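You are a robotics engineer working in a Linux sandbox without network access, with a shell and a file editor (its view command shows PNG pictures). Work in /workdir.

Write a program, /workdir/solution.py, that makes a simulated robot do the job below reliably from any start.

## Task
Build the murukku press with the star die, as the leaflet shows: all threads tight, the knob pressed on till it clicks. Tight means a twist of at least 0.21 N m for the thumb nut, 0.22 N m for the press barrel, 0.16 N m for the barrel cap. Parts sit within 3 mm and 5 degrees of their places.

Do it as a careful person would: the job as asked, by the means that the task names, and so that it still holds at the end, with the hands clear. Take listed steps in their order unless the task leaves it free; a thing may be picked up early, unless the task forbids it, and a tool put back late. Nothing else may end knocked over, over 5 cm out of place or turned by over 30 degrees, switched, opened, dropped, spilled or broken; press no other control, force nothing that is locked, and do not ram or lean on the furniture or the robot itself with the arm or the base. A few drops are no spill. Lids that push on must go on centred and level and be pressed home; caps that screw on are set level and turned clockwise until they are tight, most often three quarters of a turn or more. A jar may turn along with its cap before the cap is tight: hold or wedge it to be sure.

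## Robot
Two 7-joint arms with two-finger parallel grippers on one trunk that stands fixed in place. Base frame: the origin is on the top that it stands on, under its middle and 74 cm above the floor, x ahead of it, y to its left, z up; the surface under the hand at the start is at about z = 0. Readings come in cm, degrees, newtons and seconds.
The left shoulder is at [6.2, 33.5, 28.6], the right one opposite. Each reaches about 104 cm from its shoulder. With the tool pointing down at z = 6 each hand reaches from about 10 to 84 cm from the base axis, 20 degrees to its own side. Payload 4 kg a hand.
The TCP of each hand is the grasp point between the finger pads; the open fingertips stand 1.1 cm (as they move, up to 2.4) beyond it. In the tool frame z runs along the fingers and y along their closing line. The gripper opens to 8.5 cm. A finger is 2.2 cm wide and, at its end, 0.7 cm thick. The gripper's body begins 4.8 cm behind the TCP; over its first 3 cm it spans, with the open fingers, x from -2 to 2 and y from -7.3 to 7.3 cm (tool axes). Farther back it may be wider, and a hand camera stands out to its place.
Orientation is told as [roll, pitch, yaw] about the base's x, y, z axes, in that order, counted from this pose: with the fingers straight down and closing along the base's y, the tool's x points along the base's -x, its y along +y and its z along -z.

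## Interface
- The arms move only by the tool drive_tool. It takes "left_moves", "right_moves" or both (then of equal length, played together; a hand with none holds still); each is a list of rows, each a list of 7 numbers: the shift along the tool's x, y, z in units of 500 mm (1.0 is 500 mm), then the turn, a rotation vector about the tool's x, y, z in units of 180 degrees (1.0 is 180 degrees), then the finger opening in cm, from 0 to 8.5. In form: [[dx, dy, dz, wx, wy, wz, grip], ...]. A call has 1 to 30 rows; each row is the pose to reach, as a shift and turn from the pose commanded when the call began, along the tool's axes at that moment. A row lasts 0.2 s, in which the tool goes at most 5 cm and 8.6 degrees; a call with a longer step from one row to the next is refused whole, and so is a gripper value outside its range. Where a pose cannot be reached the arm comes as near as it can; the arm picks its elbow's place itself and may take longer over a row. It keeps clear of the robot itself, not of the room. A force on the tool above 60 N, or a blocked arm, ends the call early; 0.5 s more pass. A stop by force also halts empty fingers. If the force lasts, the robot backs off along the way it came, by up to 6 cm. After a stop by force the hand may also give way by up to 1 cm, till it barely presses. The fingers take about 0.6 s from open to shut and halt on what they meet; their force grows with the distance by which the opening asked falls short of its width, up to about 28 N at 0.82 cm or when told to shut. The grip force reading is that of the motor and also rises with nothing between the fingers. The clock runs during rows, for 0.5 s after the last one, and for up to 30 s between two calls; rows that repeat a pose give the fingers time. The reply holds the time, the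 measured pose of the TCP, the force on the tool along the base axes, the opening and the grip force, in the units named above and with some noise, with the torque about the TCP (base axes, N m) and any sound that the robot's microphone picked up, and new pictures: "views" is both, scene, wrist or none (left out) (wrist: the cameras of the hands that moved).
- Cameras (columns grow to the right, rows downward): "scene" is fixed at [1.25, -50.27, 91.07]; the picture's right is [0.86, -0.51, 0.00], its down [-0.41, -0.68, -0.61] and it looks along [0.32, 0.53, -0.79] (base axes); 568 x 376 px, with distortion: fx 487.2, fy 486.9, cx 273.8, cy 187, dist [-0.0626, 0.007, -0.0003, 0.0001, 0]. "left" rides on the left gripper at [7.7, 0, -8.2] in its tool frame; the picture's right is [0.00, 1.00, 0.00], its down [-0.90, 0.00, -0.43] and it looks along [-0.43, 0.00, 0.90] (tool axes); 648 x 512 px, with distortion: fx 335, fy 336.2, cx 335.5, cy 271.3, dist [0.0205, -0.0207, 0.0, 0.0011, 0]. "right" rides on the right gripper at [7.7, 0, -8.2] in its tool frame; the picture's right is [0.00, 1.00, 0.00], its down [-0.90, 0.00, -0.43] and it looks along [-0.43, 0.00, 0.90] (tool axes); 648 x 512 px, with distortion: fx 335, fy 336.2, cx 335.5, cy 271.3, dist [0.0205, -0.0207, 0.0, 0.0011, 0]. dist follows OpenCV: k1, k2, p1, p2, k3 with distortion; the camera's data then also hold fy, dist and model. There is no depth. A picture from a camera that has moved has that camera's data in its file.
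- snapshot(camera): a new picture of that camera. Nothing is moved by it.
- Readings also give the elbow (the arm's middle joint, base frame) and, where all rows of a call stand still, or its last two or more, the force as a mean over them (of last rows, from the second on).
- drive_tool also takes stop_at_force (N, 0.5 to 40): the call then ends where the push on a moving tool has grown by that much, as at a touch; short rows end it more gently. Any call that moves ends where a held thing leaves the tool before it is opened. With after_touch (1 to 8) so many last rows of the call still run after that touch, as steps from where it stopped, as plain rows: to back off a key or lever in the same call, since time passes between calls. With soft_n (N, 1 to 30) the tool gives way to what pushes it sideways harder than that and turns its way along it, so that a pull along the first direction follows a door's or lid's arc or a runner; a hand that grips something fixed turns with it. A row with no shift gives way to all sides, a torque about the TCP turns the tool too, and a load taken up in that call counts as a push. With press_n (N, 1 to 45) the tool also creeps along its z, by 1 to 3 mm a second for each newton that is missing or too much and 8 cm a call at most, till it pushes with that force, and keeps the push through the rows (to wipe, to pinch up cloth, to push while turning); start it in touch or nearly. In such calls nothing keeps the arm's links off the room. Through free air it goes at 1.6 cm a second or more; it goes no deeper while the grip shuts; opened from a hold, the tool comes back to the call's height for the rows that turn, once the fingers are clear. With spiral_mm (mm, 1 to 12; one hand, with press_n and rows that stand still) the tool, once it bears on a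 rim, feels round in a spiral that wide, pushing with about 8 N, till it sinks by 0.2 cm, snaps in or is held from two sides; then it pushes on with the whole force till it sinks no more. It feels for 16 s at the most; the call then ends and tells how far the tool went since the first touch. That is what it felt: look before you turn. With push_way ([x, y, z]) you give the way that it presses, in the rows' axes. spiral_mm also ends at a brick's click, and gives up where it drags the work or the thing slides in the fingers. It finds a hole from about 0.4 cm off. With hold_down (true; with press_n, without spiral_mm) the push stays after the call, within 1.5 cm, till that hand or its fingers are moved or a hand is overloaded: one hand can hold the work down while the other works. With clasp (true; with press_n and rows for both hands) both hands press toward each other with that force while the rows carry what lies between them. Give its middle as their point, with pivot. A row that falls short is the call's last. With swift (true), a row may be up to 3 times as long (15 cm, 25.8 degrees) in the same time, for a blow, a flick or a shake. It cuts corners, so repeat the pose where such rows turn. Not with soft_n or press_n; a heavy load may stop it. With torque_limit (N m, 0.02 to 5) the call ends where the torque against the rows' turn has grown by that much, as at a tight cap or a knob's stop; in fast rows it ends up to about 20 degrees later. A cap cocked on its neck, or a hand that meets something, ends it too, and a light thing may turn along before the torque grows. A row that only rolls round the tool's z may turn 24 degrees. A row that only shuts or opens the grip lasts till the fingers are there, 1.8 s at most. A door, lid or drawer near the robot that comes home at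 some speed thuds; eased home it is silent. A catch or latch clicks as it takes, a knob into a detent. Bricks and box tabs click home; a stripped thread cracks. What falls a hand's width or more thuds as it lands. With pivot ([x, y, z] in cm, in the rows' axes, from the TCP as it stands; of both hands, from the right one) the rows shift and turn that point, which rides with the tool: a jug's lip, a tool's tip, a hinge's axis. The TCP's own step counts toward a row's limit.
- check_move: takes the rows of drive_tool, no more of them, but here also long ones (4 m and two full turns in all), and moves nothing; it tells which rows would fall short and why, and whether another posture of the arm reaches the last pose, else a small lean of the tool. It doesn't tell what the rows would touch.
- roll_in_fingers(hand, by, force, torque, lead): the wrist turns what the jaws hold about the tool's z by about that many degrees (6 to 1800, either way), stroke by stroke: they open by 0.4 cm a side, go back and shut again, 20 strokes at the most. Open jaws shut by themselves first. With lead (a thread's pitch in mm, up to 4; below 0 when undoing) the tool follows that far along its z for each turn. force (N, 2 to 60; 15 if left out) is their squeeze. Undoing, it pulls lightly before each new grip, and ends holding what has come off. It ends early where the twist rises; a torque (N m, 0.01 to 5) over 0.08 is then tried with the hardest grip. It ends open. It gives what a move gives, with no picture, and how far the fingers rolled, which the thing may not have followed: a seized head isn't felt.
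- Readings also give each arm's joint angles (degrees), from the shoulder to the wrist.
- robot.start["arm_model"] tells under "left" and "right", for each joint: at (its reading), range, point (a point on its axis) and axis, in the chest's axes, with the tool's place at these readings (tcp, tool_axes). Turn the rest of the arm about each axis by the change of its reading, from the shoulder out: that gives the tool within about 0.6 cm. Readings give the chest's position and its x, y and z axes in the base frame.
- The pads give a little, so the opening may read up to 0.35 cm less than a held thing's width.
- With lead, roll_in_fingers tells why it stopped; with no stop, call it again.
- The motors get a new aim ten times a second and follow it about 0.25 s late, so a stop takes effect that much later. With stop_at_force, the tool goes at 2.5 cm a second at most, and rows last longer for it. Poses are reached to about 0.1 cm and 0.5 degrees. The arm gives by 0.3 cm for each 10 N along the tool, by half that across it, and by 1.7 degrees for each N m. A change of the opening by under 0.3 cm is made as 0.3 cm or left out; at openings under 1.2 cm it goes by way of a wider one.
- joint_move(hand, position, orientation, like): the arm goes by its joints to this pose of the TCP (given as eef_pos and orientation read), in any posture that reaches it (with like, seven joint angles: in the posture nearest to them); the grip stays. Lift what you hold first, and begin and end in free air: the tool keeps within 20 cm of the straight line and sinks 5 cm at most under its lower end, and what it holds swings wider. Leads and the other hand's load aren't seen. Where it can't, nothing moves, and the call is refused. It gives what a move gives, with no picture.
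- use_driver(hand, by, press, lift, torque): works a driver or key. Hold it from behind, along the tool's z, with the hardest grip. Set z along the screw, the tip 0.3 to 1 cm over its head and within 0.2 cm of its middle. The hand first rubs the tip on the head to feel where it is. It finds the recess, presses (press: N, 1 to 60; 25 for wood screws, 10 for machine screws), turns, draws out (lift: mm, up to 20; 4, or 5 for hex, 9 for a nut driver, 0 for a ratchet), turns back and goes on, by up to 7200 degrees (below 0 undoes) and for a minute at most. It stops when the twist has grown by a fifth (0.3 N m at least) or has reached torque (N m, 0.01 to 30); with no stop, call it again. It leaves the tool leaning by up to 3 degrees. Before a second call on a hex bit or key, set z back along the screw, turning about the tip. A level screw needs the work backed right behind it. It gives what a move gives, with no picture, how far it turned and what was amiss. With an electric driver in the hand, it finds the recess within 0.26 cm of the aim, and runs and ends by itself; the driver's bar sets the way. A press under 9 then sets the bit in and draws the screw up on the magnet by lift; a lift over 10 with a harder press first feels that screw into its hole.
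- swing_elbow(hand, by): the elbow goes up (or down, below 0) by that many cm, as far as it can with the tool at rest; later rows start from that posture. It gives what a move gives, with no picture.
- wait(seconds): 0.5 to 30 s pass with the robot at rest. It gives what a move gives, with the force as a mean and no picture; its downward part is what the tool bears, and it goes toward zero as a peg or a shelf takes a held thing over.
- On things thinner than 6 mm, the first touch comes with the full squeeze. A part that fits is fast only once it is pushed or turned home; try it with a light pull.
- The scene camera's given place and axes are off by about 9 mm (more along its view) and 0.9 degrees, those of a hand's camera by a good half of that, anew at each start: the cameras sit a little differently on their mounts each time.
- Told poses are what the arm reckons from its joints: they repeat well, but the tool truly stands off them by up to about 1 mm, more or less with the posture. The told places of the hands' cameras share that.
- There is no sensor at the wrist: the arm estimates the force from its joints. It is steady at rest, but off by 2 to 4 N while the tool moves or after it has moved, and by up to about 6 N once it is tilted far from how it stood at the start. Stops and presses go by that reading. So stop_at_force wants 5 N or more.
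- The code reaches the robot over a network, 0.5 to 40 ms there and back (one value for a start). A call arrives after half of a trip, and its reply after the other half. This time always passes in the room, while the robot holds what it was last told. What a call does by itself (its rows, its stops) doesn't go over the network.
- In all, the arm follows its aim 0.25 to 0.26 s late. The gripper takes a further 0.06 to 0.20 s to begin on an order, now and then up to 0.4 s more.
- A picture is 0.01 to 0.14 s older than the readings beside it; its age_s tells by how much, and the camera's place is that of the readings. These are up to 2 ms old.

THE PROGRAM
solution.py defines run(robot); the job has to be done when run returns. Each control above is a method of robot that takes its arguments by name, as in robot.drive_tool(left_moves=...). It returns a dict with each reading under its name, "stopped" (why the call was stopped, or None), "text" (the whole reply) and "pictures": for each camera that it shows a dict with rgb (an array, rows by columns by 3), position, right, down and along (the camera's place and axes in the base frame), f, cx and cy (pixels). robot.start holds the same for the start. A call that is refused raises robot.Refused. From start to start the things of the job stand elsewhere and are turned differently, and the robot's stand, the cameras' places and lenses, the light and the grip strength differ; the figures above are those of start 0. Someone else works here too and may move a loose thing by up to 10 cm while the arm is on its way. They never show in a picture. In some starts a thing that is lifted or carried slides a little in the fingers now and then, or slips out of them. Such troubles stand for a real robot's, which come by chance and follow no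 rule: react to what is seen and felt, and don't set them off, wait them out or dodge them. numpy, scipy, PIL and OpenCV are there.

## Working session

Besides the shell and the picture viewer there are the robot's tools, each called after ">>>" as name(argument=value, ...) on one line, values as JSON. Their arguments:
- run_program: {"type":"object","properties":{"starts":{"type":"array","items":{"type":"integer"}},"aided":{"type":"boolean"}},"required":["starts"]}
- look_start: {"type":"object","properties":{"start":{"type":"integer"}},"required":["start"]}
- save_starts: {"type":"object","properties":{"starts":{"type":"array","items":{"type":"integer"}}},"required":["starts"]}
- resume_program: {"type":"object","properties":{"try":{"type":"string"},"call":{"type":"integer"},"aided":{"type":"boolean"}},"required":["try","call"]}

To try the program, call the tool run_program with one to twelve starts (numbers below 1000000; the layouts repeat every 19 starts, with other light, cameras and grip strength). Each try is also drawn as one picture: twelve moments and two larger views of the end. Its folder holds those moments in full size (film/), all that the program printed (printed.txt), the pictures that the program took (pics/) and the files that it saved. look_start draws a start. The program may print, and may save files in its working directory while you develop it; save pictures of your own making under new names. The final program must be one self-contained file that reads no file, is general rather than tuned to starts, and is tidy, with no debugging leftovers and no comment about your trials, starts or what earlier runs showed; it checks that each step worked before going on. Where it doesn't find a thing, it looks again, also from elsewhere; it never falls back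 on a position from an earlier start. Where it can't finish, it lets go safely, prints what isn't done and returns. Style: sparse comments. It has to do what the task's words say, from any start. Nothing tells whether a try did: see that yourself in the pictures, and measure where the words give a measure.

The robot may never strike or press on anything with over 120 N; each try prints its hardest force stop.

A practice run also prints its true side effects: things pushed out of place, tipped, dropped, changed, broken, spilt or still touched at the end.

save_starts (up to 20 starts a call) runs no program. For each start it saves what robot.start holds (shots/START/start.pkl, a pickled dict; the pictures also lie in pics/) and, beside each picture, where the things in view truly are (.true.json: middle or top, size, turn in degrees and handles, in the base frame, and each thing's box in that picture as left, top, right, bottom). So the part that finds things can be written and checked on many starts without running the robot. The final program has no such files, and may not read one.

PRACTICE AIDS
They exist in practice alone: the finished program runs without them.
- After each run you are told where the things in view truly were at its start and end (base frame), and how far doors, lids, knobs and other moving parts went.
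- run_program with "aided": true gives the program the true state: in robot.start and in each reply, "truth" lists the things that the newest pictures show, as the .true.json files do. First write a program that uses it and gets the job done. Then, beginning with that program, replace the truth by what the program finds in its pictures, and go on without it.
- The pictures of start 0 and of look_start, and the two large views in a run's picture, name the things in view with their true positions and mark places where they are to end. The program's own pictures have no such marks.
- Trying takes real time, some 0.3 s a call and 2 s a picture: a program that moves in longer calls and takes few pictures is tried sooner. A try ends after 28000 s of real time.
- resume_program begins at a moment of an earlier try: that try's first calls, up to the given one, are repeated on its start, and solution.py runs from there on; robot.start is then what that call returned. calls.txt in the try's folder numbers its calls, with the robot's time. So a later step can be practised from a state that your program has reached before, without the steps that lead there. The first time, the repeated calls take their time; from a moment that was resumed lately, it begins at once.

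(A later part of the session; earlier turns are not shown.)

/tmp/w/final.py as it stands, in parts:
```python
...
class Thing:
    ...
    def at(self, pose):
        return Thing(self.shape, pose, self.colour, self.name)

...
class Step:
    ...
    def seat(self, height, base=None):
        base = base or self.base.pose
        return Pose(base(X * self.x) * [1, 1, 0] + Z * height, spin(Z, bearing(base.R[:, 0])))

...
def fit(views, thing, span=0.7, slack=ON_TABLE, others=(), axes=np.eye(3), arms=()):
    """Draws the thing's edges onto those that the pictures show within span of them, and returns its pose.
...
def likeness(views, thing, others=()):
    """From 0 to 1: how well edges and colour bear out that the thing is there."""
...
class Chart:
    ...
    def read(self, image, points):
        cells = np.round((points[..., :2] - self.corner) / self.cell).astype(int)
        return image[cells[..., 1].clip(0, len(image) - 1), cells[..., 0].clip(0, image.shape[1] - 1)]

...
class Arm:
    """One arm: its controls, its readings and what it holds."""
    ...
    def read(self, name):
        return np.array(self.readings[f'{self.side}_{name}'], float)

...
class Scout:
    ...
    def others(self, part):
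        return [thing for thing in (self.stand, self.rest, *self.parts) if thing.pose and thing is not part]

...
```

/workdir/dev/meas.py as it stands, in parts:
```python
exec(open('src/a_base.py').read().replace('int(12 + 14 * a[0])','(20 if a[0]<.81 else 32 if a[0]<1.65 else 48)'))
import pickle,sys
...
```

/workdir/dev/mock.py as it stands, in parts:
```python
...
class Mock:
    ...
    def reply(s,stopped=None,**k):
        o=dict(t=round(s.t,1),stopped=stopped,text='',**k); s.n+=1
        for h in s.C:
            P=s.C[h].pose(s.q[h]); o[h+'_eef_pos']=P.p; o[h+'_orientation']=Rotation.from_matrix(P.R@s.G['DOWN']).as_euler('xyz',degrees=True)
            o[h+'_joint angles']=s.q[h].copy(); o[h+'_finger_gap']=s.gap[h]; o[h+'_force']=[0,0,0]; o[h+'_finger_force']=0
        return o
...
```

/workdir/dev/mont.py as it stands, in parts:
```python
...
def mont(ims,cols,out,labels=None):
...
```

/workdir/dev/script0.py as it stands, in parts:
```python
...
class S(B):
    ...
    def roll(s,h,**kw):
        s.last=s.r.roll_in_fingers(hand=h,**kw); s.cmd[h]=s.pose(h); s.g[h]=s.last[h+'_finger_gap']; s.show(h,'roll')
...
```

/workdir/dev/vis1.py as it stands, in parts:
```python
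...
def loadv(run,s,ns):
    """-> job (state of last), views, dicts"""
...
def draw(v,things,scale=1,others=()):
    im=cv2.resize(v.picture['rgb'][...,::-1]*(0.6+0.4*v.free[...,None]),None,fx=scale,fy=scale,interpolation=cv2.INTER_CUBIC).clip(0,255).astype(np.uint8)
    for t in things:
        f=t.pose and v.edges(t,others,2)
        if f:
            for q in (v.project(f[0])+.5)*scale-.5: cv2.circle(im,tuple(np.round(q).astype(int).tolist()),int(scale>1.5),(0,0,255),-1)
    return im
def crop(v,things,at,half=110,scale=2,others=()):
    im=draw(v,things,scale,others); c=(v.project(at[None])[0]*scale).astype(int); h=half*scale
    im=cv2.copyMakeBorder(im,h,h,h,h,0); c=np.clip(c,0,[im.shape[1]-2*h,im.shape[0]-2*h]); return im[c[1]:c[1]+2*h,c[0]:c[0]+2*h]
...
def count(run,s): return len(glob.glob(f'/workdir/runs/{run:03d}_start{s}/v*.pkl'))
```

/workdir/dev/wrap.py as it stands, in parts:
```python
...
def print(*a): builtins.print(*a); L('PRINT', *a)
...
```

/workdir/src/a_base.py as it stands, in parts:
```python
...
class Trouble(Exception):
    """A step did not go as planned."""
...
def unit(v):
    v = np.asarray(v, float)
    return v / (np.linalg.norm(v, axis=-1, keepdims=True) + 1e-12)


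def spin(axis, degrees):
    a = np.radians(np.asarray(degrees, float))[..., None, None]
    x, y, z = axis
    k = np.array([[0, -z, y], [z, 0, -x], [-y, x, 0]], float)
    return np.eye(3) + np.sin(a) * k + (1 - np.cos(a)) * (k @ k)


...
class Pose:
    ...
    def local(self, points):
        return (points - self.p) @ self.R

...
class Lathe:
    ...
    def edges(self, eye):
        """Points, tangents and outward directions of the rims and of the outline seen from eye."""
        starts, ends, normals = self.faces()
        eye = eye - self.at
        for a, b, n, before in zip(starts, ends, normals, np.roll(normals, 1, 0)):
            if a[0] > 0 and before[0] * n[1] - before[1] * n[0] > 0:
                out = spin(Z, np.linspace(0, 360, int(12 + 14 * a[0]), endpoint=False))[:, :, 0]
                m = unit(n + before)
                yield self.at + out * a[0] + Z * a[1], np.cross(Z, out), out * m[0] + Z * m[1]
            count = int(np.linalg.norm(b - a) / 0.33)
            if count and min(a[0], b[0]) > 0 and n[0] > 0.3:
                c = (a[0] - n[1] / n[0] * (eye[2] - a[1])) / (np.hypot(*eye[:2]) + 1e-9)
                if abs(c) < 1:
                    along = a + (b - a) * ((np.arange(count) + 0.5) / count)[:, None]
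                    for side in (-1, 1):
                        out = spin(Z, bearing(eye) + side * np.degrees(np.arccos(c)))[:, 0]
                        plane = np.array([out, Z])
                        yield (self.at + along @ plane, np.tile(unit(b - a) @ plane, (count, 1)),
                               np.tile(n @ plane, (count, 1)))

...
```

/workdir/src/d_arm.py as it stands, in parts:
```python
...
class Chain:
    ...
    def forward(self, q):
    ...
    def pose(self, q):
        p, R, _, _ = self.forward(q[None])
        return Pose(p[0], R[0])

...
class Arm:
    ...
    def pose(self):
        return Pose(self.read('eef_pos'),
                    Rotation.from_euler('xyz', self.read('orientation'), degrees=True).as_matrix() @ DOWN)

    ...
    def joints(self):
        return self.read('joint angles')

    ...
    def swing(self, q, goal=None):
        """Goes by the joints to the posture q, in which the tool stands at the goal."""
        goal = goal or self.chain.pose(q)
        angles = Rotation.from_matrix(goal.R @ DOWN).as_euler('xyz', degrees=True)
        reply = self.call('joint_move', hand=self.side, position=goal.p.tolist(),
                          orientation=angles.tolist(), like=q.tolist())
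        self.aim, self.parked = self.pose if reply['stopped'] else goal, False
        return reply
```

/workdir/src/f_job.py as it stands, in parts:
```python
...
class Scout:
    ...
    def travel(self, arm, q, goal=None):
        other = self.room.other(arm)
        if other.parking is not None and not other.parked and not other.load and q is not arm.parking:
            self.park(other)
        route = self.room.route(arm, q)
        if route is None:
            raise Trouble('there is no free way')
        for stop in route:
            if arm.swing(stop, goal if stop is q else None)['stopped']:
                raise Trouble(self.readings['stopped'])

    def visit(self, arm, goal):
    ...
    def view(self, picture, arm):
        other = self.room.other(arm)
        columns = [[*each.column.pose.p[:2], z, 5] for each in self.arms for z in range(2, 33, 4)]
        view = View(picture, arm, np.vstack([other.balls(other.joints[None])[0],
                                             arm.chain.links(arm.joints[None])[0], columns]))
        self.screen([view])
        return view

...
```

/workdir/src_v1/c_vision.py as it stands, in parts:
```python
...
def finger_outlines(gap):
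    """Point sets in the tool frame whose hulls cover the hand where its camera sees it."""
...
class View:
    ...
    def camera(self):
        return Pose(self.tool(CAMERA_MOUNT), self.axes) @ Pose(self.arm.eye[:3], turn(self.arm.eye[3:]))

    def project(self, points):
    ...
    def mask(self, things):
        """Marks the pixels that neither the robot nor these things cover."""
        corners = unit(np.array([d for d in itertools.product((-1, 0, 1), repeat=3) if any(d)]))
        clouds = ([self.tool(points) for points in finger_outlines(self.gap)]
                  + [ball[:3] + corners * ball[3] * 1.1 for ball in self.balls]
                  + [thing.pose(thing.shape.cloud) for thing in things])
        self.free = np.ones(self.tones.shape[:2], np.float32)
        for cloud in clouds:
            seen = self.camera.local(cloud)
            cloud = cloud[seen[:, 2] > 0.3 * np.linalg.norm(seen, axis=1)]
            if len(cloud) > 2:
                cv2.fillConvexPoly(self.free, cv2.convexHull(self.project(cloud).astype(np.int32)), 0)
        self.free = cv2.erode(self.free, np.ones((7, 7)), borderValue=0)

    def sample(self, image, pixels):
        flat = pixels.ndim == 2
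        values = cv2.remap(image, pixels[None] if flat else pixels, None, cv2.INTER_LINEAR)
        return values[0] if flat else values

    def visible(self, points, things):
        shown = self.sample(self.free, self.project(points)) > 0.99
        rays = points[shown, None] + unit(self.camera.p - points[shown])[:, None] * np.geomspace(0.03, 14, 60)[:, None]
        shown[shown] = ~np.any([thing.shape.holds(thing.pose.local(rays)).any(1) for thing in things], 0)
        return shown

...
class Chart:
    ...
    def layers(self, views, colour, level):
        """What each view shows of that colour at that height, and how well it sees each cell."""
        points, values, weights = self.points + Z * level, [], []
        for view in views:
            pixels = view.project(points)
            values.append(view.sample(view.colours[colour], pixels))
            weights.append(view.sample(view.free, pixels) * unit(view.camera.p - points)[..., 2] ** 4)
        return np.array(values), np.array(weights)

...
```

>>> run_program(starts=[0])

```text
start 0: the program ran to its end; ended at 12 s after 3 calls; force stops 0; side effects: none; picture: runs/014_start0/film.png
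truly, at the start (base frame, cm): press yoke middle [30.5, 21.7, 1.1], turned -46.0 degrees; star die middle [53.9, 9.8, 2.9], turned -90.0 degrees; plunger middle [58.6, -43.1, 6.1], turned 67.0 degrees; thumb nut middle [43.5, 16.9, 0.8], turned 69.0 degrees; thumb nut middle [50.5, -2.3, 0.8], turned 18.0 degrees; press barrel middle [53.4, -14.7, 2.4], turned -88.0 degrees; barrel cap middle [29.7, -15.1, 1.1], turned 81.0 degrees; plunger knob middle [41.5, -38.1, 2.0], turned 154.0 degrees; press leaflet middle [68.4, -10.9, 13.3], turned -91.0 degrees; noodle die middle [53.9, 17.8, 2.9], turned -90.0 degrees; die rest middle [53.9, 13.8, 1.3], turned -90.0 degrees; murukku tray middle [55.0, -60.0, 1.1], turned -2.0 degrees
truly, at the end (base frame, cm): press yoke middle [30.5, 21.7, 1.1], turned -46.0 degrees; star die middle [53.9, 9.8, 2.9], turned -90.0 degrees; plunger middle [58.6, -43.1, 6.1], turned 67.0 degrees; thumb nut middle [43.5, 16.9, 0.8], turned 69.0 degrees; thumb nut middle [50.5, -2.3, 0.8], turned 18.0 degrees; press barrel middle [53.4, -14.7, 2.4], turned -88.0 degrees; barrel cap middle [29.7, -15.1, 1.1], turned 81.0 degrees; plunger knob middle [41.5, -38.1, 2.0], turned 154.0 degrees; press leaflet middle [68.4, -10.9, 13.3], turned -91.0 degrees
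ok [-20.  15. -40.  74.   0.  90. 120.] -> [-19.6  14.9 -39.4  74.   -0.2  90.  120.3] [ 45.8 -21.1  41.4] t 0.0 3.0 None
ok [-45.  15.   0.  74.   0.  91. 120.] -> [-44.8  14.9   0.5  74.   -0.3  91.  120.2] [36.  62.9 38.9] t 3.0 6.8 None
ok [ 70.  35.   0.  70.   0.  75. 120.] -> [ 68.   35.2  -3.6  69.7   2.   75.2 118.4] [ 24.5 -18.3  23.9] t 6.8 12.5 None
```

View /workdir/runs/014_start0/film.png

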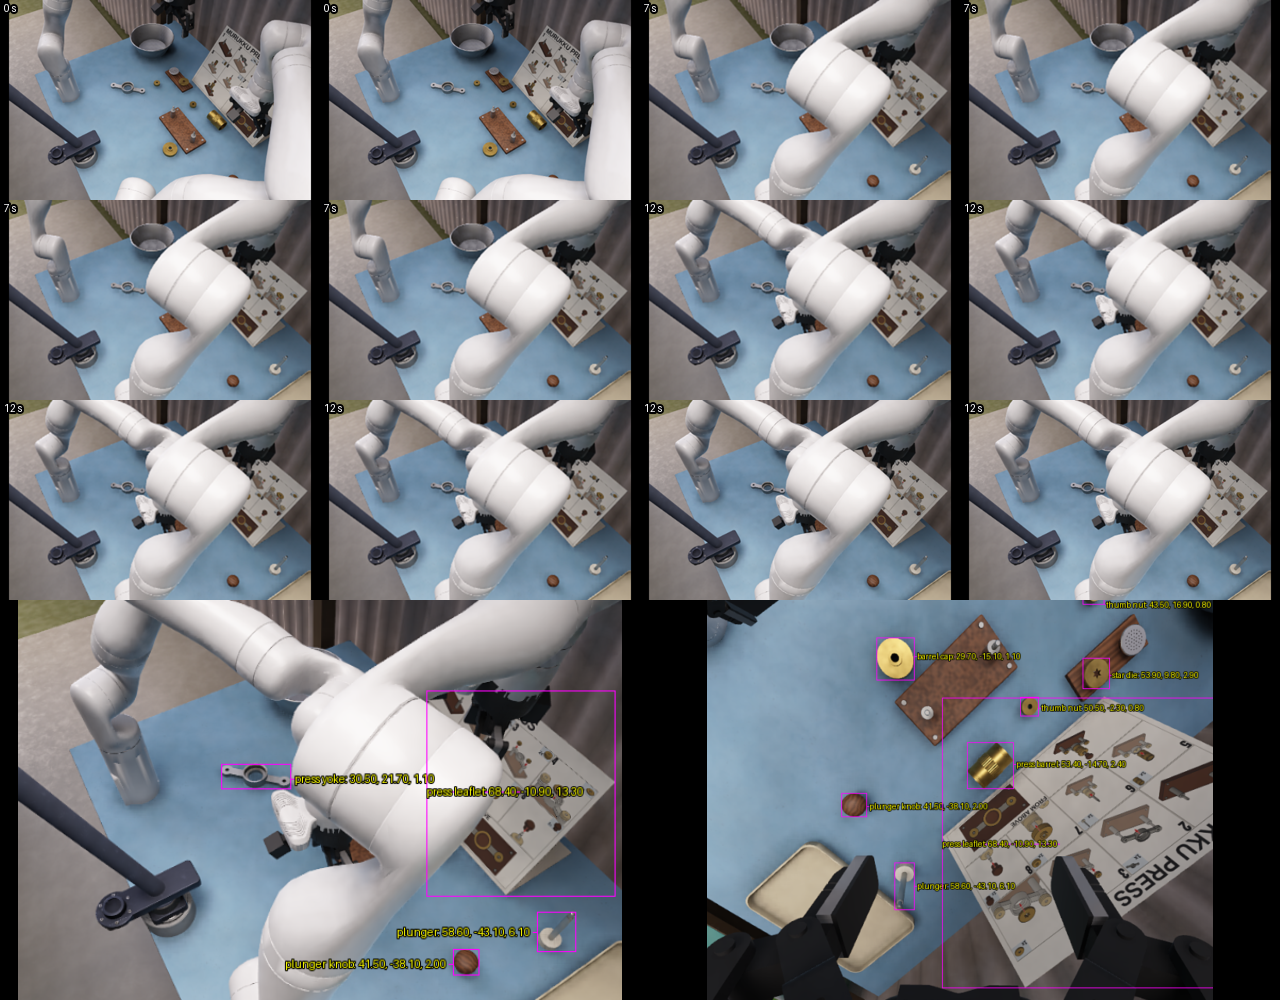

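```bash
cd /workdir && ls runs/014_start0/film
```

```text
00_0s.png
01_0s.png
02_7s.png
03_7s.png
04_7s.png
05_7s.png
06_12s.png
07_12s.png
08_12s.png
09_12s.png
10_12s.png
11_12s.png
```

```bash
cd /workdir
grep -E "still_there|look|PRINT|=====|seek" runs/011_start16/log.txt | sed -n '20,75p' | cut -c1-150
```

```text
===== star die
look 17 fetch [([38.5, 30.0, 2.9], 0)]
still_there True [38.53 30.    2.85] 0 0.76
look 18 pick [([38.5, 30.0, 2.9], 0)]
still_there True [38.51 29.97  2.85] 0 0.75
look 19 lower [([24.0, 10.1, 11.0], 0)]
look 20 confirm [([24.0, 10.1, 7.4], 0)]
===== barrel
look 21 fetch [([12.7, -2.1, 2.4], 90)]
still_there True [12.72 -2.22  2.41] 90 0.69
look 22 pick [([12.7, -2.1, 2.4], 90)]
still_there False None None None
look 23 peer [([12.7, -2.1, 2.4], 90)]
look 24 peer [([12.7, -2.1, 2.4], 90)]
look 25 peer [([12.7, -2.1, 2.4], 90)]
seek True [12.69 -2.17  2.41] 90 0.81
look 26 fetch [([12.7, -2.1, 2.4], 90)]
still_there True [12.71 -2.27  2.39] 90 0.7
look 27 pick [([12.7, -2.1, 2.4], 90)]
still_there False None None None
look 28 peer [([12.7, -2.1, 2.4], 90)]
look 29 peer [([12.7, -2.1, 2.4], 90)]
look 30 peer [([12.7, -2.1, 2.4], 90)]
seek True [12.7  -2.16  2.41] 90 0.84
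look 31 fetch [([12.7, -2.1, 2.4], 90)]
still_there True [12.71 -2.2   2.42] 90 0.71
look 32 pick [([12.7, -2.1, 2.4], 90)]
still_there False None None None
look 33 peer [([12.7, -2.1, 2.4], 90)]
look 34 peer [([12.7, -2.1, 2.4], 90)]
look 35 peer [([12.7, -2.1, 2.4], 90)]
seek True [12.69 -2.17  2.41] 90 0.81
look 36 fetch [([12.7, -2.1, 2.4], 90)]
still_there True [12.69 -2.26  2.39] 90 0.69
look 37 pick [([12.7, -2.1, 2.4], 90)]
still_there False None None None
look 38 peer [([12.7, -2.1, 2.4], 90)]
look 39 peer [([12.7, -2.1, 2.4], 90)]
look 40 peer [([12.7, -2.1, 2.4], 90)]
seek True [12.7  -2.18  2.41] 90 0.82
look 41 fetch [([12.7, -2.1, 2.4], 90)]
still_there True [12.74 -2.22  2.42] 90 0.7
look 42 pick [([12.7, -2.1, 2.4], 90)]
still_there False None None None
look 43 peer [([12.7, -2.1, 2.4], 90)]
look 44 peer [([12.7, -2.1, 2.4], 90)]
look 45 peer [([12.7, -2.1, 2.4], 90)]
seek True [12.69 -2.15  2.41] 90 0.81
look 46 fetch [([12.7, -2.1, 2.4], 90)]
still_there True [12.69 -2.23  2.39] 90 0.71
look 47 pick [([12.7, -2.1, 2.4], 90)]
still_there False None None None
PRINT barrel: it could not be taken
===== barrel
look 48 peer [([12.7, -2.1, 2.4], 90)]
look 49 peer [([12.7, -2.1, 2.4], 90)]
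```

```bash
cd /workdir && grep -n -A32 -m1 "^hold barrel" runs/011_start18/log.txt | cut -c1-60 | head -5; grep -E "still_there|look|PRINT|=====|seek|confirm|hold|lower|roll" runs/011_start18/log.txt | sed -n '30,100p' | cut -c1-230
```

```text
90:hold barrel [-0.15 -0.    0.11] [ 0.  -1.   0.2] 0.62
91-  t207.1 r473 l drive  [19.41 -9.66  4.83] [ 14.7   1.1 1
92-  t209.9 r480 l drive {'stop_at_force': 7} [19.3  -9.78  
93-  t210.6 r482 l drive  [19.3  -9.79  3.79] [ 14.7   1.1 1
94-  t211.7 r485 l drive  [19.3  -9.79  3.8 ] [ 14.7   1.1 1
lower base moved [ 0. -0.  0.] bottom [35.09 -4.04  8.39] seat [35.07 -4.09  8.3 ]
look 20 confirm [([35.0, -4.0, 7.4], 0)]
confirm star die [35.08 -4.03  7.1 ] 0.7 0.8
===== barrel
look 21 fetch [([2.1, -11.7, 2.4], 90)]
still_there True [  2.09 -11.69   2.38] 90 0.75
look 22 pick [([2.1, -11.7, 2.4], 90)]
still_there True [  2.05 -11.61   2.38] 90 0.63
PRINT barrel: it found no way there; nothing moved
look 23 put_down [([19.1, -10.0, 5.7], 90)]
hold barrel [-0.15 -0.    0.11] [ 0.  -1.   0.2] 0.62
===== barrel
look 24 fetch [([19.4, -9.9, 2.4], 90)]
still_there True [19.35 -9.91  2.39] 90 0.66
look 25 pick [([19.4, -9.9, 2.4], 90)]
still_there True [19.39 -9.9   2.4 ] 90 0.64
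PRINT barrel: it found no way there; nothing moved
look 26 put_down [([18.9, -9.9, 5.7], 90)]
hold barrel [ 0.05 -0.02  0.  ] [ 0.   0.3 -0.1] 0.66
===== barrel
look 27 fetch [([19.3, -9.5, 2.4], 90)]
still_there True [19.25 -9.52  2.41] 90 0.65
look 28 pick [([19.3, -9.5, 2.4], 90)]
still_there True [19.3  -9.49  2.41] 90 0.61
look 29 hand_over [([53.0, -12.0, 9.0], 45)]
hold barrel [-0.09  0.    0.17] [ 0.  -0.7 -0.2] 0.63
look 30 lower [([35.0, -4.1, 14.7], 0)]
hold barrel [ 0.11  0.05 -0.27] [-0.4 -0.3 -0. ] 0.62
lower base moved [ 0.03 -0.02  0.  ] bottom [35.11 -4.05  8.41] seat [35.1  -4.11  8.2 ]
  t355.5 r928 r roll_ {'by': 720, 'torque': 0.33, 'lead': 2.0} [34.98 -4.16 12.66] [ 0.6 -0.1 60.5] F [ 0.   0.7 -0.2] g 7.15 [  71   30   38  110  -26   49 -139]  {'fingers rolled': 720.0, 'strokes': 5}
  t397.4 r1074 r roll_ {'by': 720, 'torque': 0.33, 'lead': 2.0} [35.07 -4.06 12.76] [  0.3   0.3 105.3] F [-0.1  0.6  0.3] g 7.15 [  66   29   30  109  -19   47 -101] the twist at the wrist rose to the torque asked for {'fingers r
  t410.0 r1119 r roll_ {'by': 720, 'torque': 0.33, 'lead': 2.0} [35.06 -4.18 12.95] [ 0.   0.1 98.8] F [1.  1.  0.4] g 7.13 [  67   28   31  110  -20   47 -107] the twist at the wrist rose to the torque asked for {'fingers rolled'
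look 31 confirm [([35.0, -4.0, 11.4], 0)]
confirm barrel [35.08 -4.41  7.63] 2.4 0.71
PRINT barrel: it is not seen in its place
===== barrel
look 32 peer [([35.0, -4.0, 11.4], 0)]
look 33 peer [([35.0, -4.0, 11.4], 0)]
look 34 peer [([35.0, -4.0, 11.4], 0)]
seek True [35.09 -3.76 11.22] 4 0.71
look 35 fetch [([35.0, -4.0, 11.4], 0)]
still_there True [35.1  -3.69 11.22] 4 0.59
look 36 pick [([35.0, -4.0, 11.4], 0)]
still_there False None None None
look 37 peer [([35.0, -4.0, 11.4], 0)]
look 38 peer [([35.0, -4.0, 11.4], 0)]
look 39 peer [([35.0, -4.0, 11.4], 0)]
seek True [34.98 -3.98 11.39] 3 0.62
look 40 fetch [([35.0, -4.0, 11.4], 0)]
still_there True [34.99 -3.92 11.39] 3 0.66
look 41 pick [([35.0, -4.0, 11.4], 0)]
still_there True [34.96 -3.92 11.41] 3 0.55
look 42 lower [([35.1, -4.0, 14.5], 2)]
hold barrel [ 0.37  0.04 -0.6 ] [-0.6 -0.6 -0.1] 0.6
lower base moved [ 0.   -0.11  0.  ] bottom [35.07 -4.22  7.92] seat [35.07 -4.2   8.2 ]
  t508.1 r1382 r roll_ {'by': 720, 'torque': 0.33, 'lead': 2.0} [35.07 -4.18 13.  ] [   0.    -0.1 -119.6] F [0.2 0.4 0. ] g 0.0 [ 43  27  -2 108   1  45  15] the jaws are shut, and hold nothing 
PRINT barrel: it fell off
===== barrel
look 43 peer [([35.2, -3.5, 6.8], 0)]
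look 44 peer [([35.2, -3.5, 6.8], 0)]
look 45 peer [([35.2, -3.5, 6.8], 0)]
seek False None None None
look 46 sweep [([35.2, -3.5, 6.8], 0)]
look 47 sweep [([35.2, -3.5, 6.8], 0)]
look 48 sweep [([35.2, -3.5, 6.8], 0)]
look 49 sweep [([35.2, -3.5, 6.8], 0)]
look 50 sweep [([35.2, -3.5, 6.8], 0)]
look 51 sweep [([35.2, -3.5, 6.8], 0)]
seek False None None None
PRINT barrel: it is not to be seen
===== barrel
```

```bash
cd /workdir && export OMP_NUM_THREADS=1 OPENBLAS_NUM_THREADS=1 && cat dev/mont.py && cat > /tmp/w/t4.py <<'EOF'
exec(open('/workdir/dev/vis1.py').read())
ims=[]
for s,n in ((16,21),(16,22),(18,30),(18,31)):
    j,vs,ds=loadv(11,s,n); v=vs[0]; d=ds[0]; p=j.parts[4]
    if d['hold']: th=p.at(v.tool@v.arm.hold)
    elif p.pose: th=p
    else: th=p.at(j.steps[4].seat(7.6))
    print(likeness([v],th,j.others(p)))
    ims.append(draw(v,[th],1,j.others(p)))
cv2.imwrite('my/a.jpg',np.vstack([np.hstack(ims[:2]),np.hstack(ims[2:])]),[1,90])
EOF
python3 /tmp/w/t4.py
```

```text
import cv2,pickle,numpy as np,sys,glob
def load(p):
    o,l=pickle.load(open(p,'rb'))
    return list(o['pictures'].values())[0]
def mont(ims,cols,out,labels=None):
    h=max(i.shape[0] for i in ims); w=max(i.shape[1] for i in ims)
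    t=[]
    for k,i in enumerate(ims):
        c=np.zeros((h,w,3),np.uint8); c[:i.shape[0],:i.shape[1]]=i
        if labels: cv2.putText(c,str(labels[k]),(4,16),0,0.55,(0,255,255),1,cv2.LINE_AA)
        t.append(c)
    while len(t)%cols: t.append(t[0]*0)
    cv2.imwrite(out,np.vstack([np.hstack(t[i:i+cols]) for i in range(0,len(t),cols)]),[cv2.IMWRITE_JPEG_QUALITY,92])
0.6456673162524575
0.49992415659503137
0.43642959111694524
0.6044668812036048
```

View /workdir/my/a.jpg

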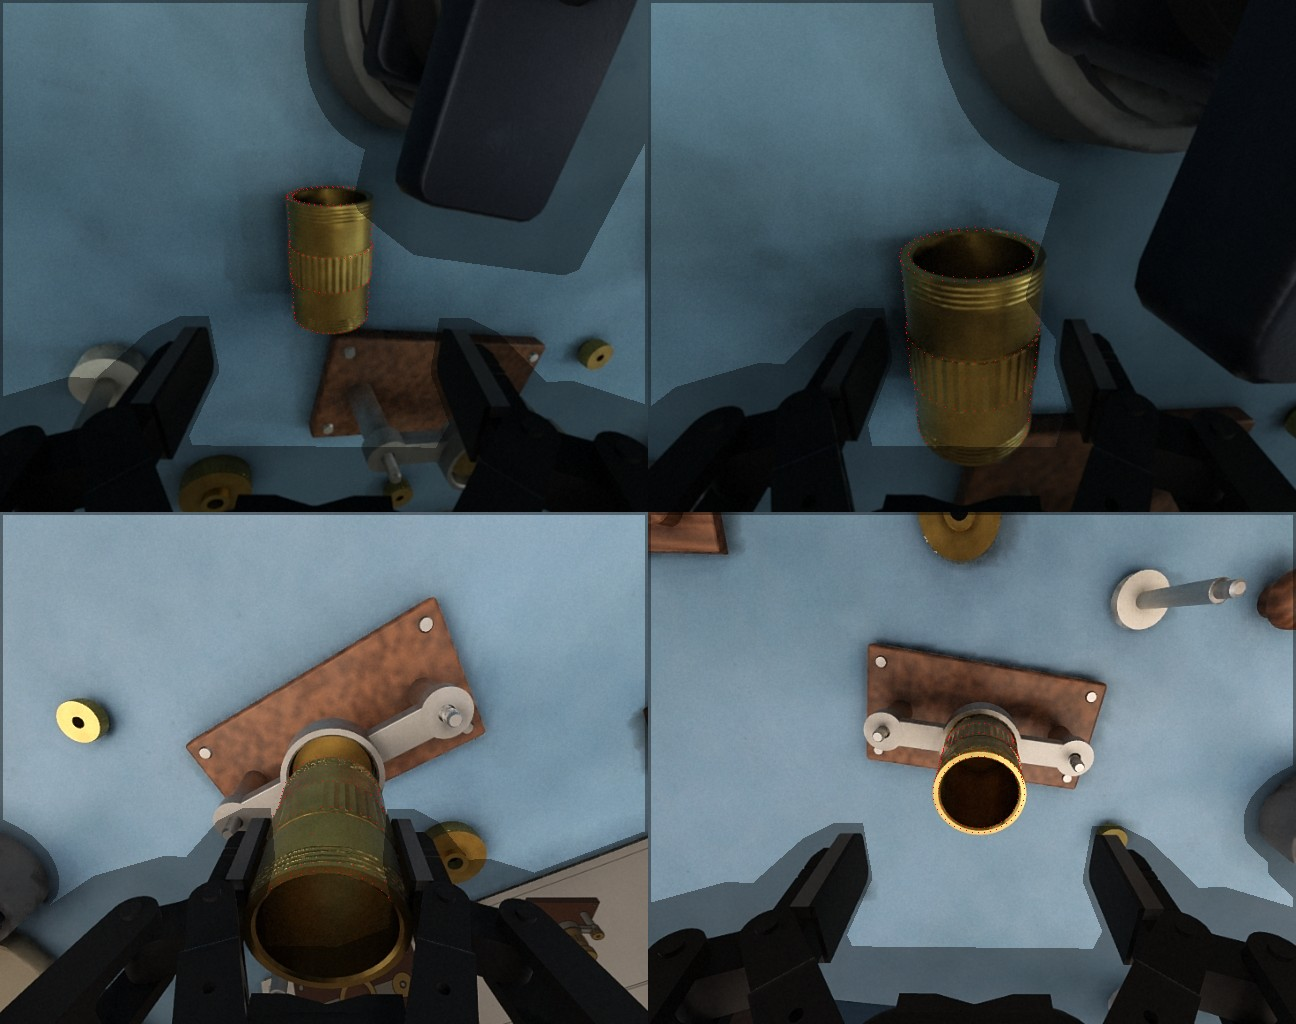

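```bash
cd /workdir && export OMP_NUM_THREADS=1 OPENBLAS_NUM_THREADS=1 && for s in 7 23; do echo "-- $s"; sed -n '/===== plunger/,$p' runs/011_start$s/log.txt | grep -E "still_there|look|PRINT|=====|seek|confirm|hold|lower|press|left the" | cut -c1-170; done
```

```text
-- 7
===== plunger
look 31 fetch [([35.4, -32.1, 6.1], 0)]
still_there True [ 35.35 -32.02   6.1 ] 0 0.81
look 32 pick [([35.4, -32.1, 6.1], 0)]
still_there True [ 35.35 -32.     6.1 ] 0 0.86
  t408.0 r1116 r joint  [ 36.25 -31.97  19.9 ] [ -0.4   0.2 123.7] F [-1.6 -1.8  0.1] g 0.0 [  2   7   1 121   0  51 -58] stopped (right hand): the held thing left the to
PRINT plunger: stopped (right hand): the held thing left the tool; the commanded pose is now the measured one
===== plunger
look 33 peer [([36.3, -32.1, 6.1], 0)]
look 34 peer [([36.3, -32.1, 6.1], 0)]
look 35 peer [([36.3, -32.1, 6.1], 0)]
seek True [ 36.25 -32.09   6.1 ] 0 0.83
look 36 fetch [([36.3, -32.1, 6.1], 0)]
still_there True [ 36.3  -32.12   6.1 ] 0 0.78
look 37 pick [([36.3, -32.1, 6.1], 0)]
still_there True [ 36.3  -32.13   6.1 ] 0 0.78
look 38 lower [([39.0, -10.0, 23.7], 0)]
hold plunger [-0.1  -0.02 -0.06] [-0.1  0.8 -0. ] 0.83
lower base moved [-0.02  0.08  0.  ] bottom [38.94 -9.9   7.66] seat [38.92 -9.9   7.6 ]
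look 39 confirm [([39.0, -10.0, 13.7], 0)]
confirm plunger [38.89 -9.87  7.69] 0.1 0.8
===== cap
look 40 fetch [([41.7, 6.8, 1.1], 0)]
still_there True [41.6   6.86  1.11] 0 0.86
look 41 pick [([41.7, 6.8, 1.1], 0)]
still_there True [41.65  6.84  1.12] 0 0.72
look 42 lower [([38.9, -10.0, 23.4], 0)]
hold cap [-0.02 -0.02  0.02] [ 0.2 -0.9  0.1] 0.68
lower base moved [0.01 0.06 0.  ] bottom [38.94 -9.96 14.7 ] seat [38.96 -9.92 14.8 ]
look 43 confirm [([39.0, -10.0, 15.2], 0)]
confirm cap [38.93 -9.93 14.1 ] 0.6 0.71
===== knob
look 44 fetch [([33.4, -24.1, 2.0], 0)]
still_there True [ 33.35 -24.05   2.  ] 0 0.63
look 45 pick [([28.6, -15.4, 2.0], 0)]
still_there False None None None
look 46 peer [([28.6, -15.4, 2.0], 0)]
look 47 peer [([28.6, -15.4, 2.0], 0)]
look 48 peer [([28.6, -15.4, 2.0], 0)]
seek True [ 28.53 -15.32   1.99] 0 0.71
look 49 fetch [([28.6, -15.4, 2.0], 0)]
still_there True [ 28.54 -15.33   1.99] 0 0.61
look 50 pick [([28.6, -15.4, 2.0], 0)]
still_there True [ 28.54 -15.38   1.99] 0 0.66
look 51 lower [([39.0, -10.0, 24.3], 0)]
hold knob [ 0.03 -0.02 -0.07] [ 0.  -0.5  0. ] 0.56
lower base moved [-0.02 -0.    0.  ] bottom [38.97 -9.97 18.59] seat [38.92 -9.98 19.2 ]
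  t672.8 r2069 r drive {'press_n': 20} [39.1  -9.91 22.35] [  -0.1    1.  -134.7] F [-2.7 -3.8 18.4] g 4.11 [ 35  17   1 102  -1  60  11]  {'heard': 'snap'}
  t675.9 r2089 r drive {'press_n': 32} [39.21 -9.77 20.72] [   0.     1.4 -134.8] F [-3.4 -3.  27.3] g 4.08 [ 35  18   0 104   0  56  11]  
  t679.0 r2109 r drive {'press_n': 45} [39.35 -9.78 18.48] [   0.     2.  -134.7] F [-3.7 -5.4 45.9] g 4.16 [ 34  20   0 107  -1  52  11]  
press_home False
look 52 confirm [([39.0, -10.0, 20.4], 0)]
confirm knob [38.99 -9.89 18.42] 1.4 0.56
PRINT The press is built.
-- 23
===== plunger
look 26 fetch [([49.6, -16.7, 6.1], 0)]
still_there True [ 49.58 -16.71   6.1 ] 0 0.83
look 27 pick [([49.6, -16.7, 6.1], 0)]
still_there True [ 49.56 -16.7    6.1 ] 0 0.83
look 28 lower [([39.0, -10.0, 23.7], 0)]
hold plunger [ 0.07  0.01 -0.02] [-0.1 -0.4 -0. ] 0.92
lower base moved [-0.08 -0.06  0.  ] bottom [ 38.95 -10.08   7.63] seat [ 38.91 -10.09   7.6 ]
look 29 confirm [([39.0, -10.1, 13.7], 0)]
confirm plunger [ 38.95 -10.1    7.72] 0.4 0.7
===== cap
look 30 fetch [([25.6, 0.6, 1.1], 0)]
still_there True [25.52  0.66  1.1 ] 0 0.86
look 31 pick [([25.6, 0.6, 1.1], 0)]
still_there True [25.54  0.67  1.11] 0 0.77
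look 32 lower [([39.1, -10.1, 23.5], 0)]
hold cap [-0.02  0.01  0.04] [ 0.2 -0.7  0. ] 0.72
lower base moved [ 0.04 -0.07  0.  ] bottom [ 39.   -10.09  14.68] seat [ 39.03 -10.1   14.8 ]
look 33 confirm [([39.0, -10.1, 15.2], 0)]
confirm cap [ 38.98 -10.04  14.06] 0.1 0.7
===== knob
look 34 fetch [([22.3, -11.8, 2.0], 0)]
still_there True [ 22.24 -11.76   1.99] 0 0.6
look 35 pick [([22.3, -11.8, 2.0], 0)]
still_there True [ 22.26 -11.77   1.99] 0 0.63
  t523.7 r1701 l joint  [ 22.53 -12.51  21.49] [-0.5 -0.2 -1.1] F [-0.2  0.9  1. ] g 0.0 [ 67  28  -4  87   2  64 109] stopped (left hand): the held thing left the tool; 
PRINT knob: stopped (left hand): the held thing left the tool; the commanded pose is now the measured one
===== knob
look 36 peer [([27.9, -17.5, 1.9], 67)]
look 37 peer [([27.9, -17.5, 1.9], 67)]
look 38 peer [([27.9, -17.5, 1.9], 67)]
seek True [ 27.86 -17.44   1.9 ] 70 0.77
look 39 fetch [([27.9, -17.5, 1.9], 67)]
still_there True [ 27.89 -17.5    1.9 ] 70 0.68
look 40 pick [([27.9, -17.5, 1.9], 67)]
still_there True [ 27.92 -17.49   1.9 ] 70 0.56
look 41 hand_over [([26.0, -24.0, 9.0], 42)]
hold knob [-0.05  0.    0.07] [0.  2.7 0.2] 0.63
look 42 lower [([39.0, -10.0, 24.4], 1)]
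hold knob [-0.01  0.    0.14] [ -0.  -20.3  -0.1] 0.38
PRINT knob: it does not sit right in the fingers
look 43 put_down [([51.9, -9.9, 5.6], 20)]
hold knob [-0.1   0.01  0.17] [ 0.  -3.6  0.3] 0.47
===== knob
look 44 fetch [([51.3, -9.1, 2.0], 0)]
still_there False [51.31 -9.09  1.99] 0 0.61
look 45 fetch [([51.3, -9.1, 2.0], 0)]
still_there True [51.32 -9.11  1.99] 0 0.6
look 46 pick [([51.3, -9.1, 2.0], 0)]
still_there True [51.3  -9.11  1.99] 0 0.64
look 47 lower [([39.0, -10.1, 24.3], 1)]
hold knob [-0.01 -0.   -0.03] [-0.1 -0.2 -0. ] 0.57
lower base moved [ 0.01 -0.08  0.  ] bottom [ 39.07 -10.07  18.55] seat [ 38.99 -10.11  19.2 ]
  t652.6 r2040 r drive {'press_n': 20} [ 39.07 -10.05  22.2 ] [  0.3   0.5 -90.2] F [-3.3 -3.6 19. ] g 4.12 [ 33  18  -2 102   0  60  55]  {'heard': 'snap'}
  t656.3 r2062 r drive {'press_n': 32} [ 39.08 -10.04  18.53] [  0.5   0.3 -90. ] F [-4.7 -3.7 27.7] g 4.08 [ 33  20  -2 106   1  53  54]  
  t659.4 r2080 r drive {'press_n': 45} [39.22 -9.86 18.46] [  0.7   1.1 -90.1] F [-6.6 -5.8 43.5] g 4.12 [ 32  20  -3 106   0  52  55]  
press_home False
look 48 confirm [([39.0, -10.0, 20.4], 0)]
confirm knob [38.98 -9.91 18.44] 3.4 0.56
PRINT The press is built.
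```

```bash
cd /workdir && export OMP_NUM_THREADS=1 OPENBLAS_NUM_THREADS=1 && cat > /tmp/w/t4.py <<'EOF'
exec(open('/workdir/dev/vis1.py').read())
ims=[]
for s,n in ((23,35),(23,40),(23,41),(23,42),(23,47),(23,48)):
    j,vs,ds=loadv(11,s,n); v=vs[0]; d=ds[0]; p=j.parts[7]
    if d['hold']: th=p.at(v.tool@v.arm.hold)
    elif p.pose: th=p.at(fit([v],p,.45))
    else: th=p.at(j.steps[7].seat(18.4))
    print(likeness([v],th,j.others(p)))
    ims.append(crop(v,[th],th.middle,105,2,j.others(p)))
mont(ims,3,'my/a.jpg')
EOF
python3 /tmp/w/t4.py
```

```text
0.6259137579818835
0.5537828297232804
0.4909580730381725
0.2787011006490585
0.5133222722101446
0.49163227566905954
```

View /workdir/my/a.jpg

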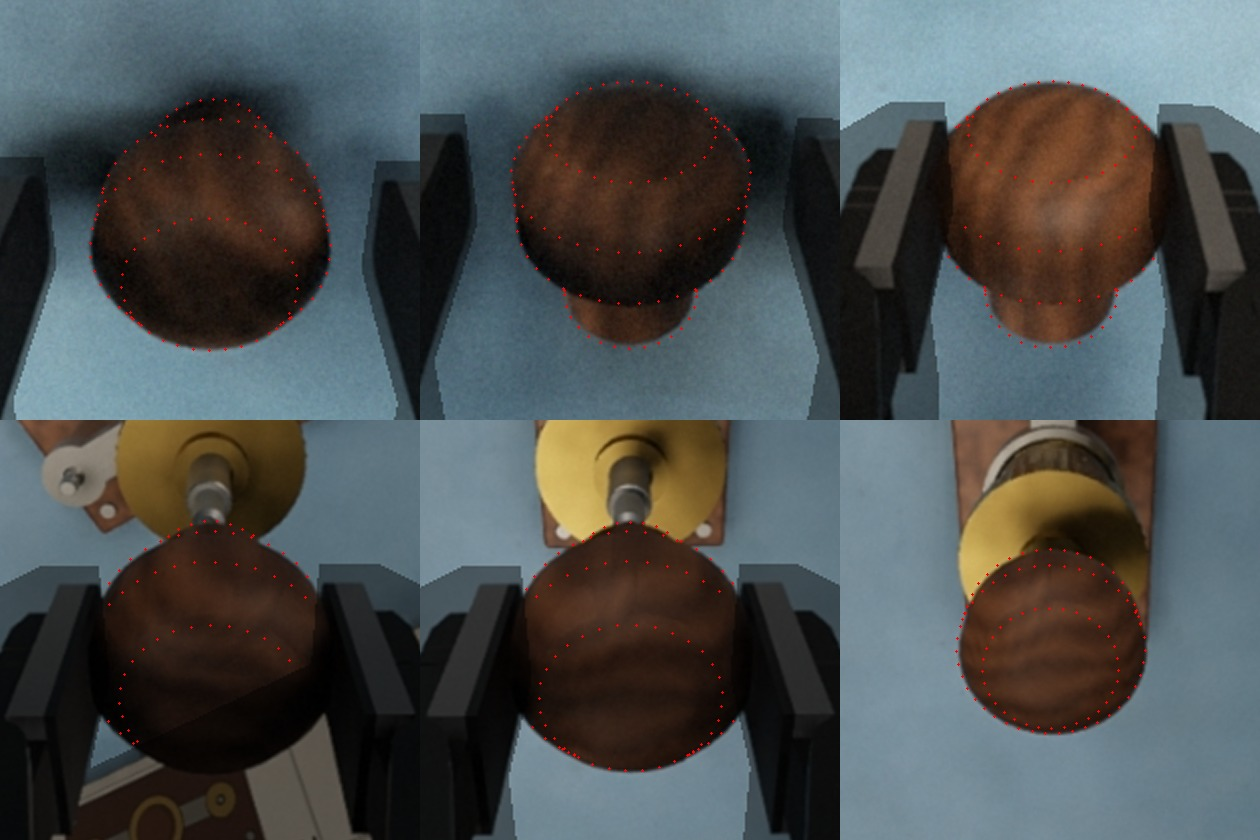

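```bash
cd /workdir && python3 - <<'EOF'
import re
def sub(f,a,b):
    s=open(f).read(); assert s.count(a)==1,(f,a,s.count(a)); open(f,'w').write(s.replace(a,b))
sub('src/a_base.py','''        for a, b, n, before in zip(starts, ends, normals, np.roll(normals, 1, 0)):
            if a[0] > 0 and before[0] * n[1] - before[1] * n[0] > 0:
                out = spin(Z, np.linspace(0, 360, int(12 + 14 * a[0]), endpoint=False))[:, :, 0]
                m = unit(n + before)
                yield self.at + out * a[0] + Z * a[1], np.cross(Z, out), out * m[0] + Z * m[1]
''','''        for a, b, n, before, last in zip(starts, ends, normals, np.roll(normals, 1, 0), np.roll(starts, 1, 0)):
            bend = before[0] * n[1] - before[1] * n[0]
            if a[0] > 0 and bend > 0 and np.linalg.norm([b - a, a - last], axis=1).min() > 0.1:
                out = spin(Z, np.linspace(0, 360, int(12 + 14 * a[0]), endpoint=False))[:, :, 0]
                if bend < 0.85:
                    # A blunt rim shows only where it is part of the outline.
                    sight = np.c_[out @ eye, np.full(len(out), eye[2])] - a
                    out = out[(sight @ n) * (sight @ before) < 0]
                m = unit(n + before)
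                yield self.at + out * a[0] + Z * a[1], np.cross(Z, out), out * m[0] + Z * m[1]
''')
sub('src/c_vision.py','''        """Marks the pixels that neither the robot nor these things cover."""
        corners = unit(np.array([d for d in itertools.product((-1, 0, 1), repeat=3) if any(d)]))
        clouds = ([self.tool(points) for points in finger_outlines(self.gap)]
                  + [ball[:3] + corners * ball[3] * 1.1 for ball in self.balls]
                  + [thing.pose(thing.shape.cloud) for thing in things])
        self.free = np.ones(self.tones.shape[:2], np.float32)
        for cloud in clouds:
            seen = self.camera.local(cloud)
            cloud = cloud[seen[:, 2] > 0.3 * np.linalg.norm(seen, axis=1)]
            if len(cloud) > 2:
                cv2.fillConvexPoly(self.free, cv2.convexHull(self.project(cloud).astype(np.int32)), 0)
        self.free = cv2.erode(self.free, np.ones((7, 7)), borderValue=0)
''','''        """Notes for each pixel how far it sees before the robot or one of these things is in the way."""
        corners = unit(np.array([d for d in itertools.product((-1, 0, 1), repeat=3) if any(d)]))
        clouds = ([self.tool(points) for points in finger_outlines(self.gap)]
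                  + [ball[:3] + corners * ball[3] * 1.1 for ball in self.balls]
                  + [thing.pose(thing.shape.cloud) for thing in things])
        self.sight, camera = np.full(self.tones.shape[:2], 500, np.float32), self.camera
        for nearest, cloud in sorted(((np.linalg.norm(cloud - camera.p, axis=1).min(), cloud) for cloud in clouds),
                                     key=lambda entry: -entry[0]):
            cloud = cloud[unit(camera.local(cloud))[:, 2] > 0.3]
            if len(cloud) > 2:
                cv2.fillConvexPoly(self.sight, cv2.convexHull(self.project(cloud).astype(np.int32)), nearest - 2)
        self.sight = cv2.erode(self.sight, np.ones((7, 7)), borderValue=0)
''')
sub('src/c_vision.py','''        shown = self.sample(self.free, self.project(points)) > 0.99
''','''        shown = self.sample(self.sight, self.project(points)) > np.linalg.norm(points - self.camera.p, axis=1)
''')
sub('src/c_vision.py','''            weights.append(view.sample(view.free, pixels) * unit(view.camera.p - points)[..., 2] ** 4)
''','''            ways = view.camera.p - points
            distances = np.linalg.norm(ways, axis=-1)
            weights.append((view.sample(view.sight, pixels) > distances) * (ways[..., 2] / distances) ** 4)
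''')
sub('src/d_arm.py','''        self.aim, self.parked = self.pose if reply['stopped'] else goal, False
        return reply
''','''        self.aim, self.parked = self.pose if reply['stopped'] else goal, False
        if reply['stopped']:
            raise Trouble(reply['stopped'])

    def glide(self, q, goal=None, splits=4):
        """The same in pieces so short that the tool keeps to the straight way of the joints."""
        middle = (self.joints + q) / 2
        first, between, last = self.chain.forward(np.array([self.joints, middle, q]))[0]
        if not splits:
            return self.swing(q, goal)
        if np.linalg.norm(between - (first + last) / 2) < 4:
            with contextlib.suppress(self.robot.Refused):
                return self.swing(q, goal)
        self.glide(middle, None, splits - 1)
        self.glide(q, goal, splits - 1)
''')
sub('src/f_job.py','''            if arm.swing(stop, goal if stop is q else None)['stopped']:
                raise Trouble(self.readings['stopped'])
''','''            arm.glide(stop, goal if stop is q else None)
''')
sub('dev/vis1.py','(0.6+0.4*v.free[...,None])','(0.6+0.4*(v.sight[...,None]>16))')
EOF
cat dev/ev_spot.py; cat dev/ev_survey.py
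```

```text
exec(open('/workdir/dev/vis1.py').read())
from multiprocessing import Pool
cv2.setNumThreads(1)
def one(a):
    run,s=a; out=[]; seen=set()
    for n in range(13,count(run,s)+1):
        d=pickle.load(open(f'/workdir/runs/{run:03d}_start{s}/v{n:03d}.pkl','rb'))
        if d['who'] not in('fetch','peer'): continue
        key=(tuple(np.round(np.array(d['rd'][d['side']+'_eef_pos'])/2)),round(d['rd'][d['side']+'_orientation'][2]/15))
        if key in seen: continue
        seen.add(key)
        j,vs,ds=loadv(run,s,n); part=j.parts[d['step']]; v=vs[0]
        T=[true_thing(j,t) for t in d['truth'] if t['name'] in NAMES and j.parts[NAMES[t['name']]].shape is part.shape and t['centre'][2]<7]
        if not T: continue
        th=min(T,key=lambda t:np.linalg.norm(t.middle-v.tool.p)); rest=min(part.rests,key=lambda r:abs(r.tilt-(round(th.pose.tilt)%180 if part.two_way else th.pose.tilt)))
        t0=time.time(); res=Chart(th.middle+[3,2,0],(13,13),.2).search(vs,part,rest,3,j.press)
        good=[sc for sc,p in res if apart(part.at(p).middle,th.middle)<.35]; bad=[sc for sc,p in res if min(apart(part.at(p).middle,t.middle) for t in T)>=.35]
        lk=likeness(vs,th.at(fit(vs,th,.3,others=j.press)),j.press) or 0
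        out.append((s,n,d['who'],part.name,round(th.pose.tilt),round(max(good,default=0),2),round(max(bad,default=0),2),round(lk,2),round(time.time()-t0,1)))
    return out
with Pool(2) as P: R=sum(P.map(one,eval(sys.argv[1])),[])
from collections import defaultdict
D=defaultdict(list)
for r in R: D[r[2:5]].append(r[5:])
for k,x in sorted(D.items()): x=np.array(x); print(k,len(x),'good',np.percentile(x[:,0],[0,20,50]),'bad',np.percentile(x[:,1],[50,80,100]),'truth',x[:,2].min(),'t',x[:,3].mean().round(1))
print([(r[0],r[1],r[3][-4:],*map(float,r[5:8])) for r in R if r[5]<.6 or r[6]>.52])
exec(open('/workdir/dev/vis1.py').read())
from multiprocessing import Pool
cv2.setNumThreads(1)
def surveyed(run,s):
    ns=[n for n in range(1,min(25,count(run,s))+1) if (lambda d:d['step']<0)(pickle.load(open(f'/workdir/runs/{run:03d}_start{s}/v{n:03d}.pkl','rb')))]
    j,vs,ds=loadv(run,s,ns); far=[v for v,d in zip(vs,ds) if d['who']=='sweep']
    for a in j.arms: a.eye=np.zeros(6)
    j.stand.pose=j.leaflet.pose=None; j.screen(vs)
    ok=j.find_stand(far),j.find_leaflet(far); j.take_stock(vs)
    return j,vs,ds,ok
def one(a):
    t0=time.time(); j,vs,ds,ok=surveyed(*a); T=[t for d in ds for t in d['truth']]
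    print(a,len(vs),ok,j.stand.pose.p[:2],[(p.name[-4:],p.pose and (float(min(apart(t['centre'],p.middle) for t in T).round(2)),float(likeness(vs,p,j.press).round(2)))) for p in j.parts+[j.rest]],round(time.time()-t0,1),flush=True)
    im=np.dstack([(j.elbow_room*20).clip(0,255),(j.room.things[-1].gaps==0)*255,j.room.clearance(np.concatenate([j.chart.points+Z,j.chart.points[...,:1]*0],2).reshape(-1,1,4),[j.room.things[-1]]).reshape(j.elbow_room.shape).__lt__(.1)*255]).astype(np.uint8)
    return im[::-1].copy()
if __name__=='__main__':
    with Pool(2) as P: ims=P.map(one,eval(sys.argv[1]))
    mont(ims,8,'/workdir/my/a.jpg')
```

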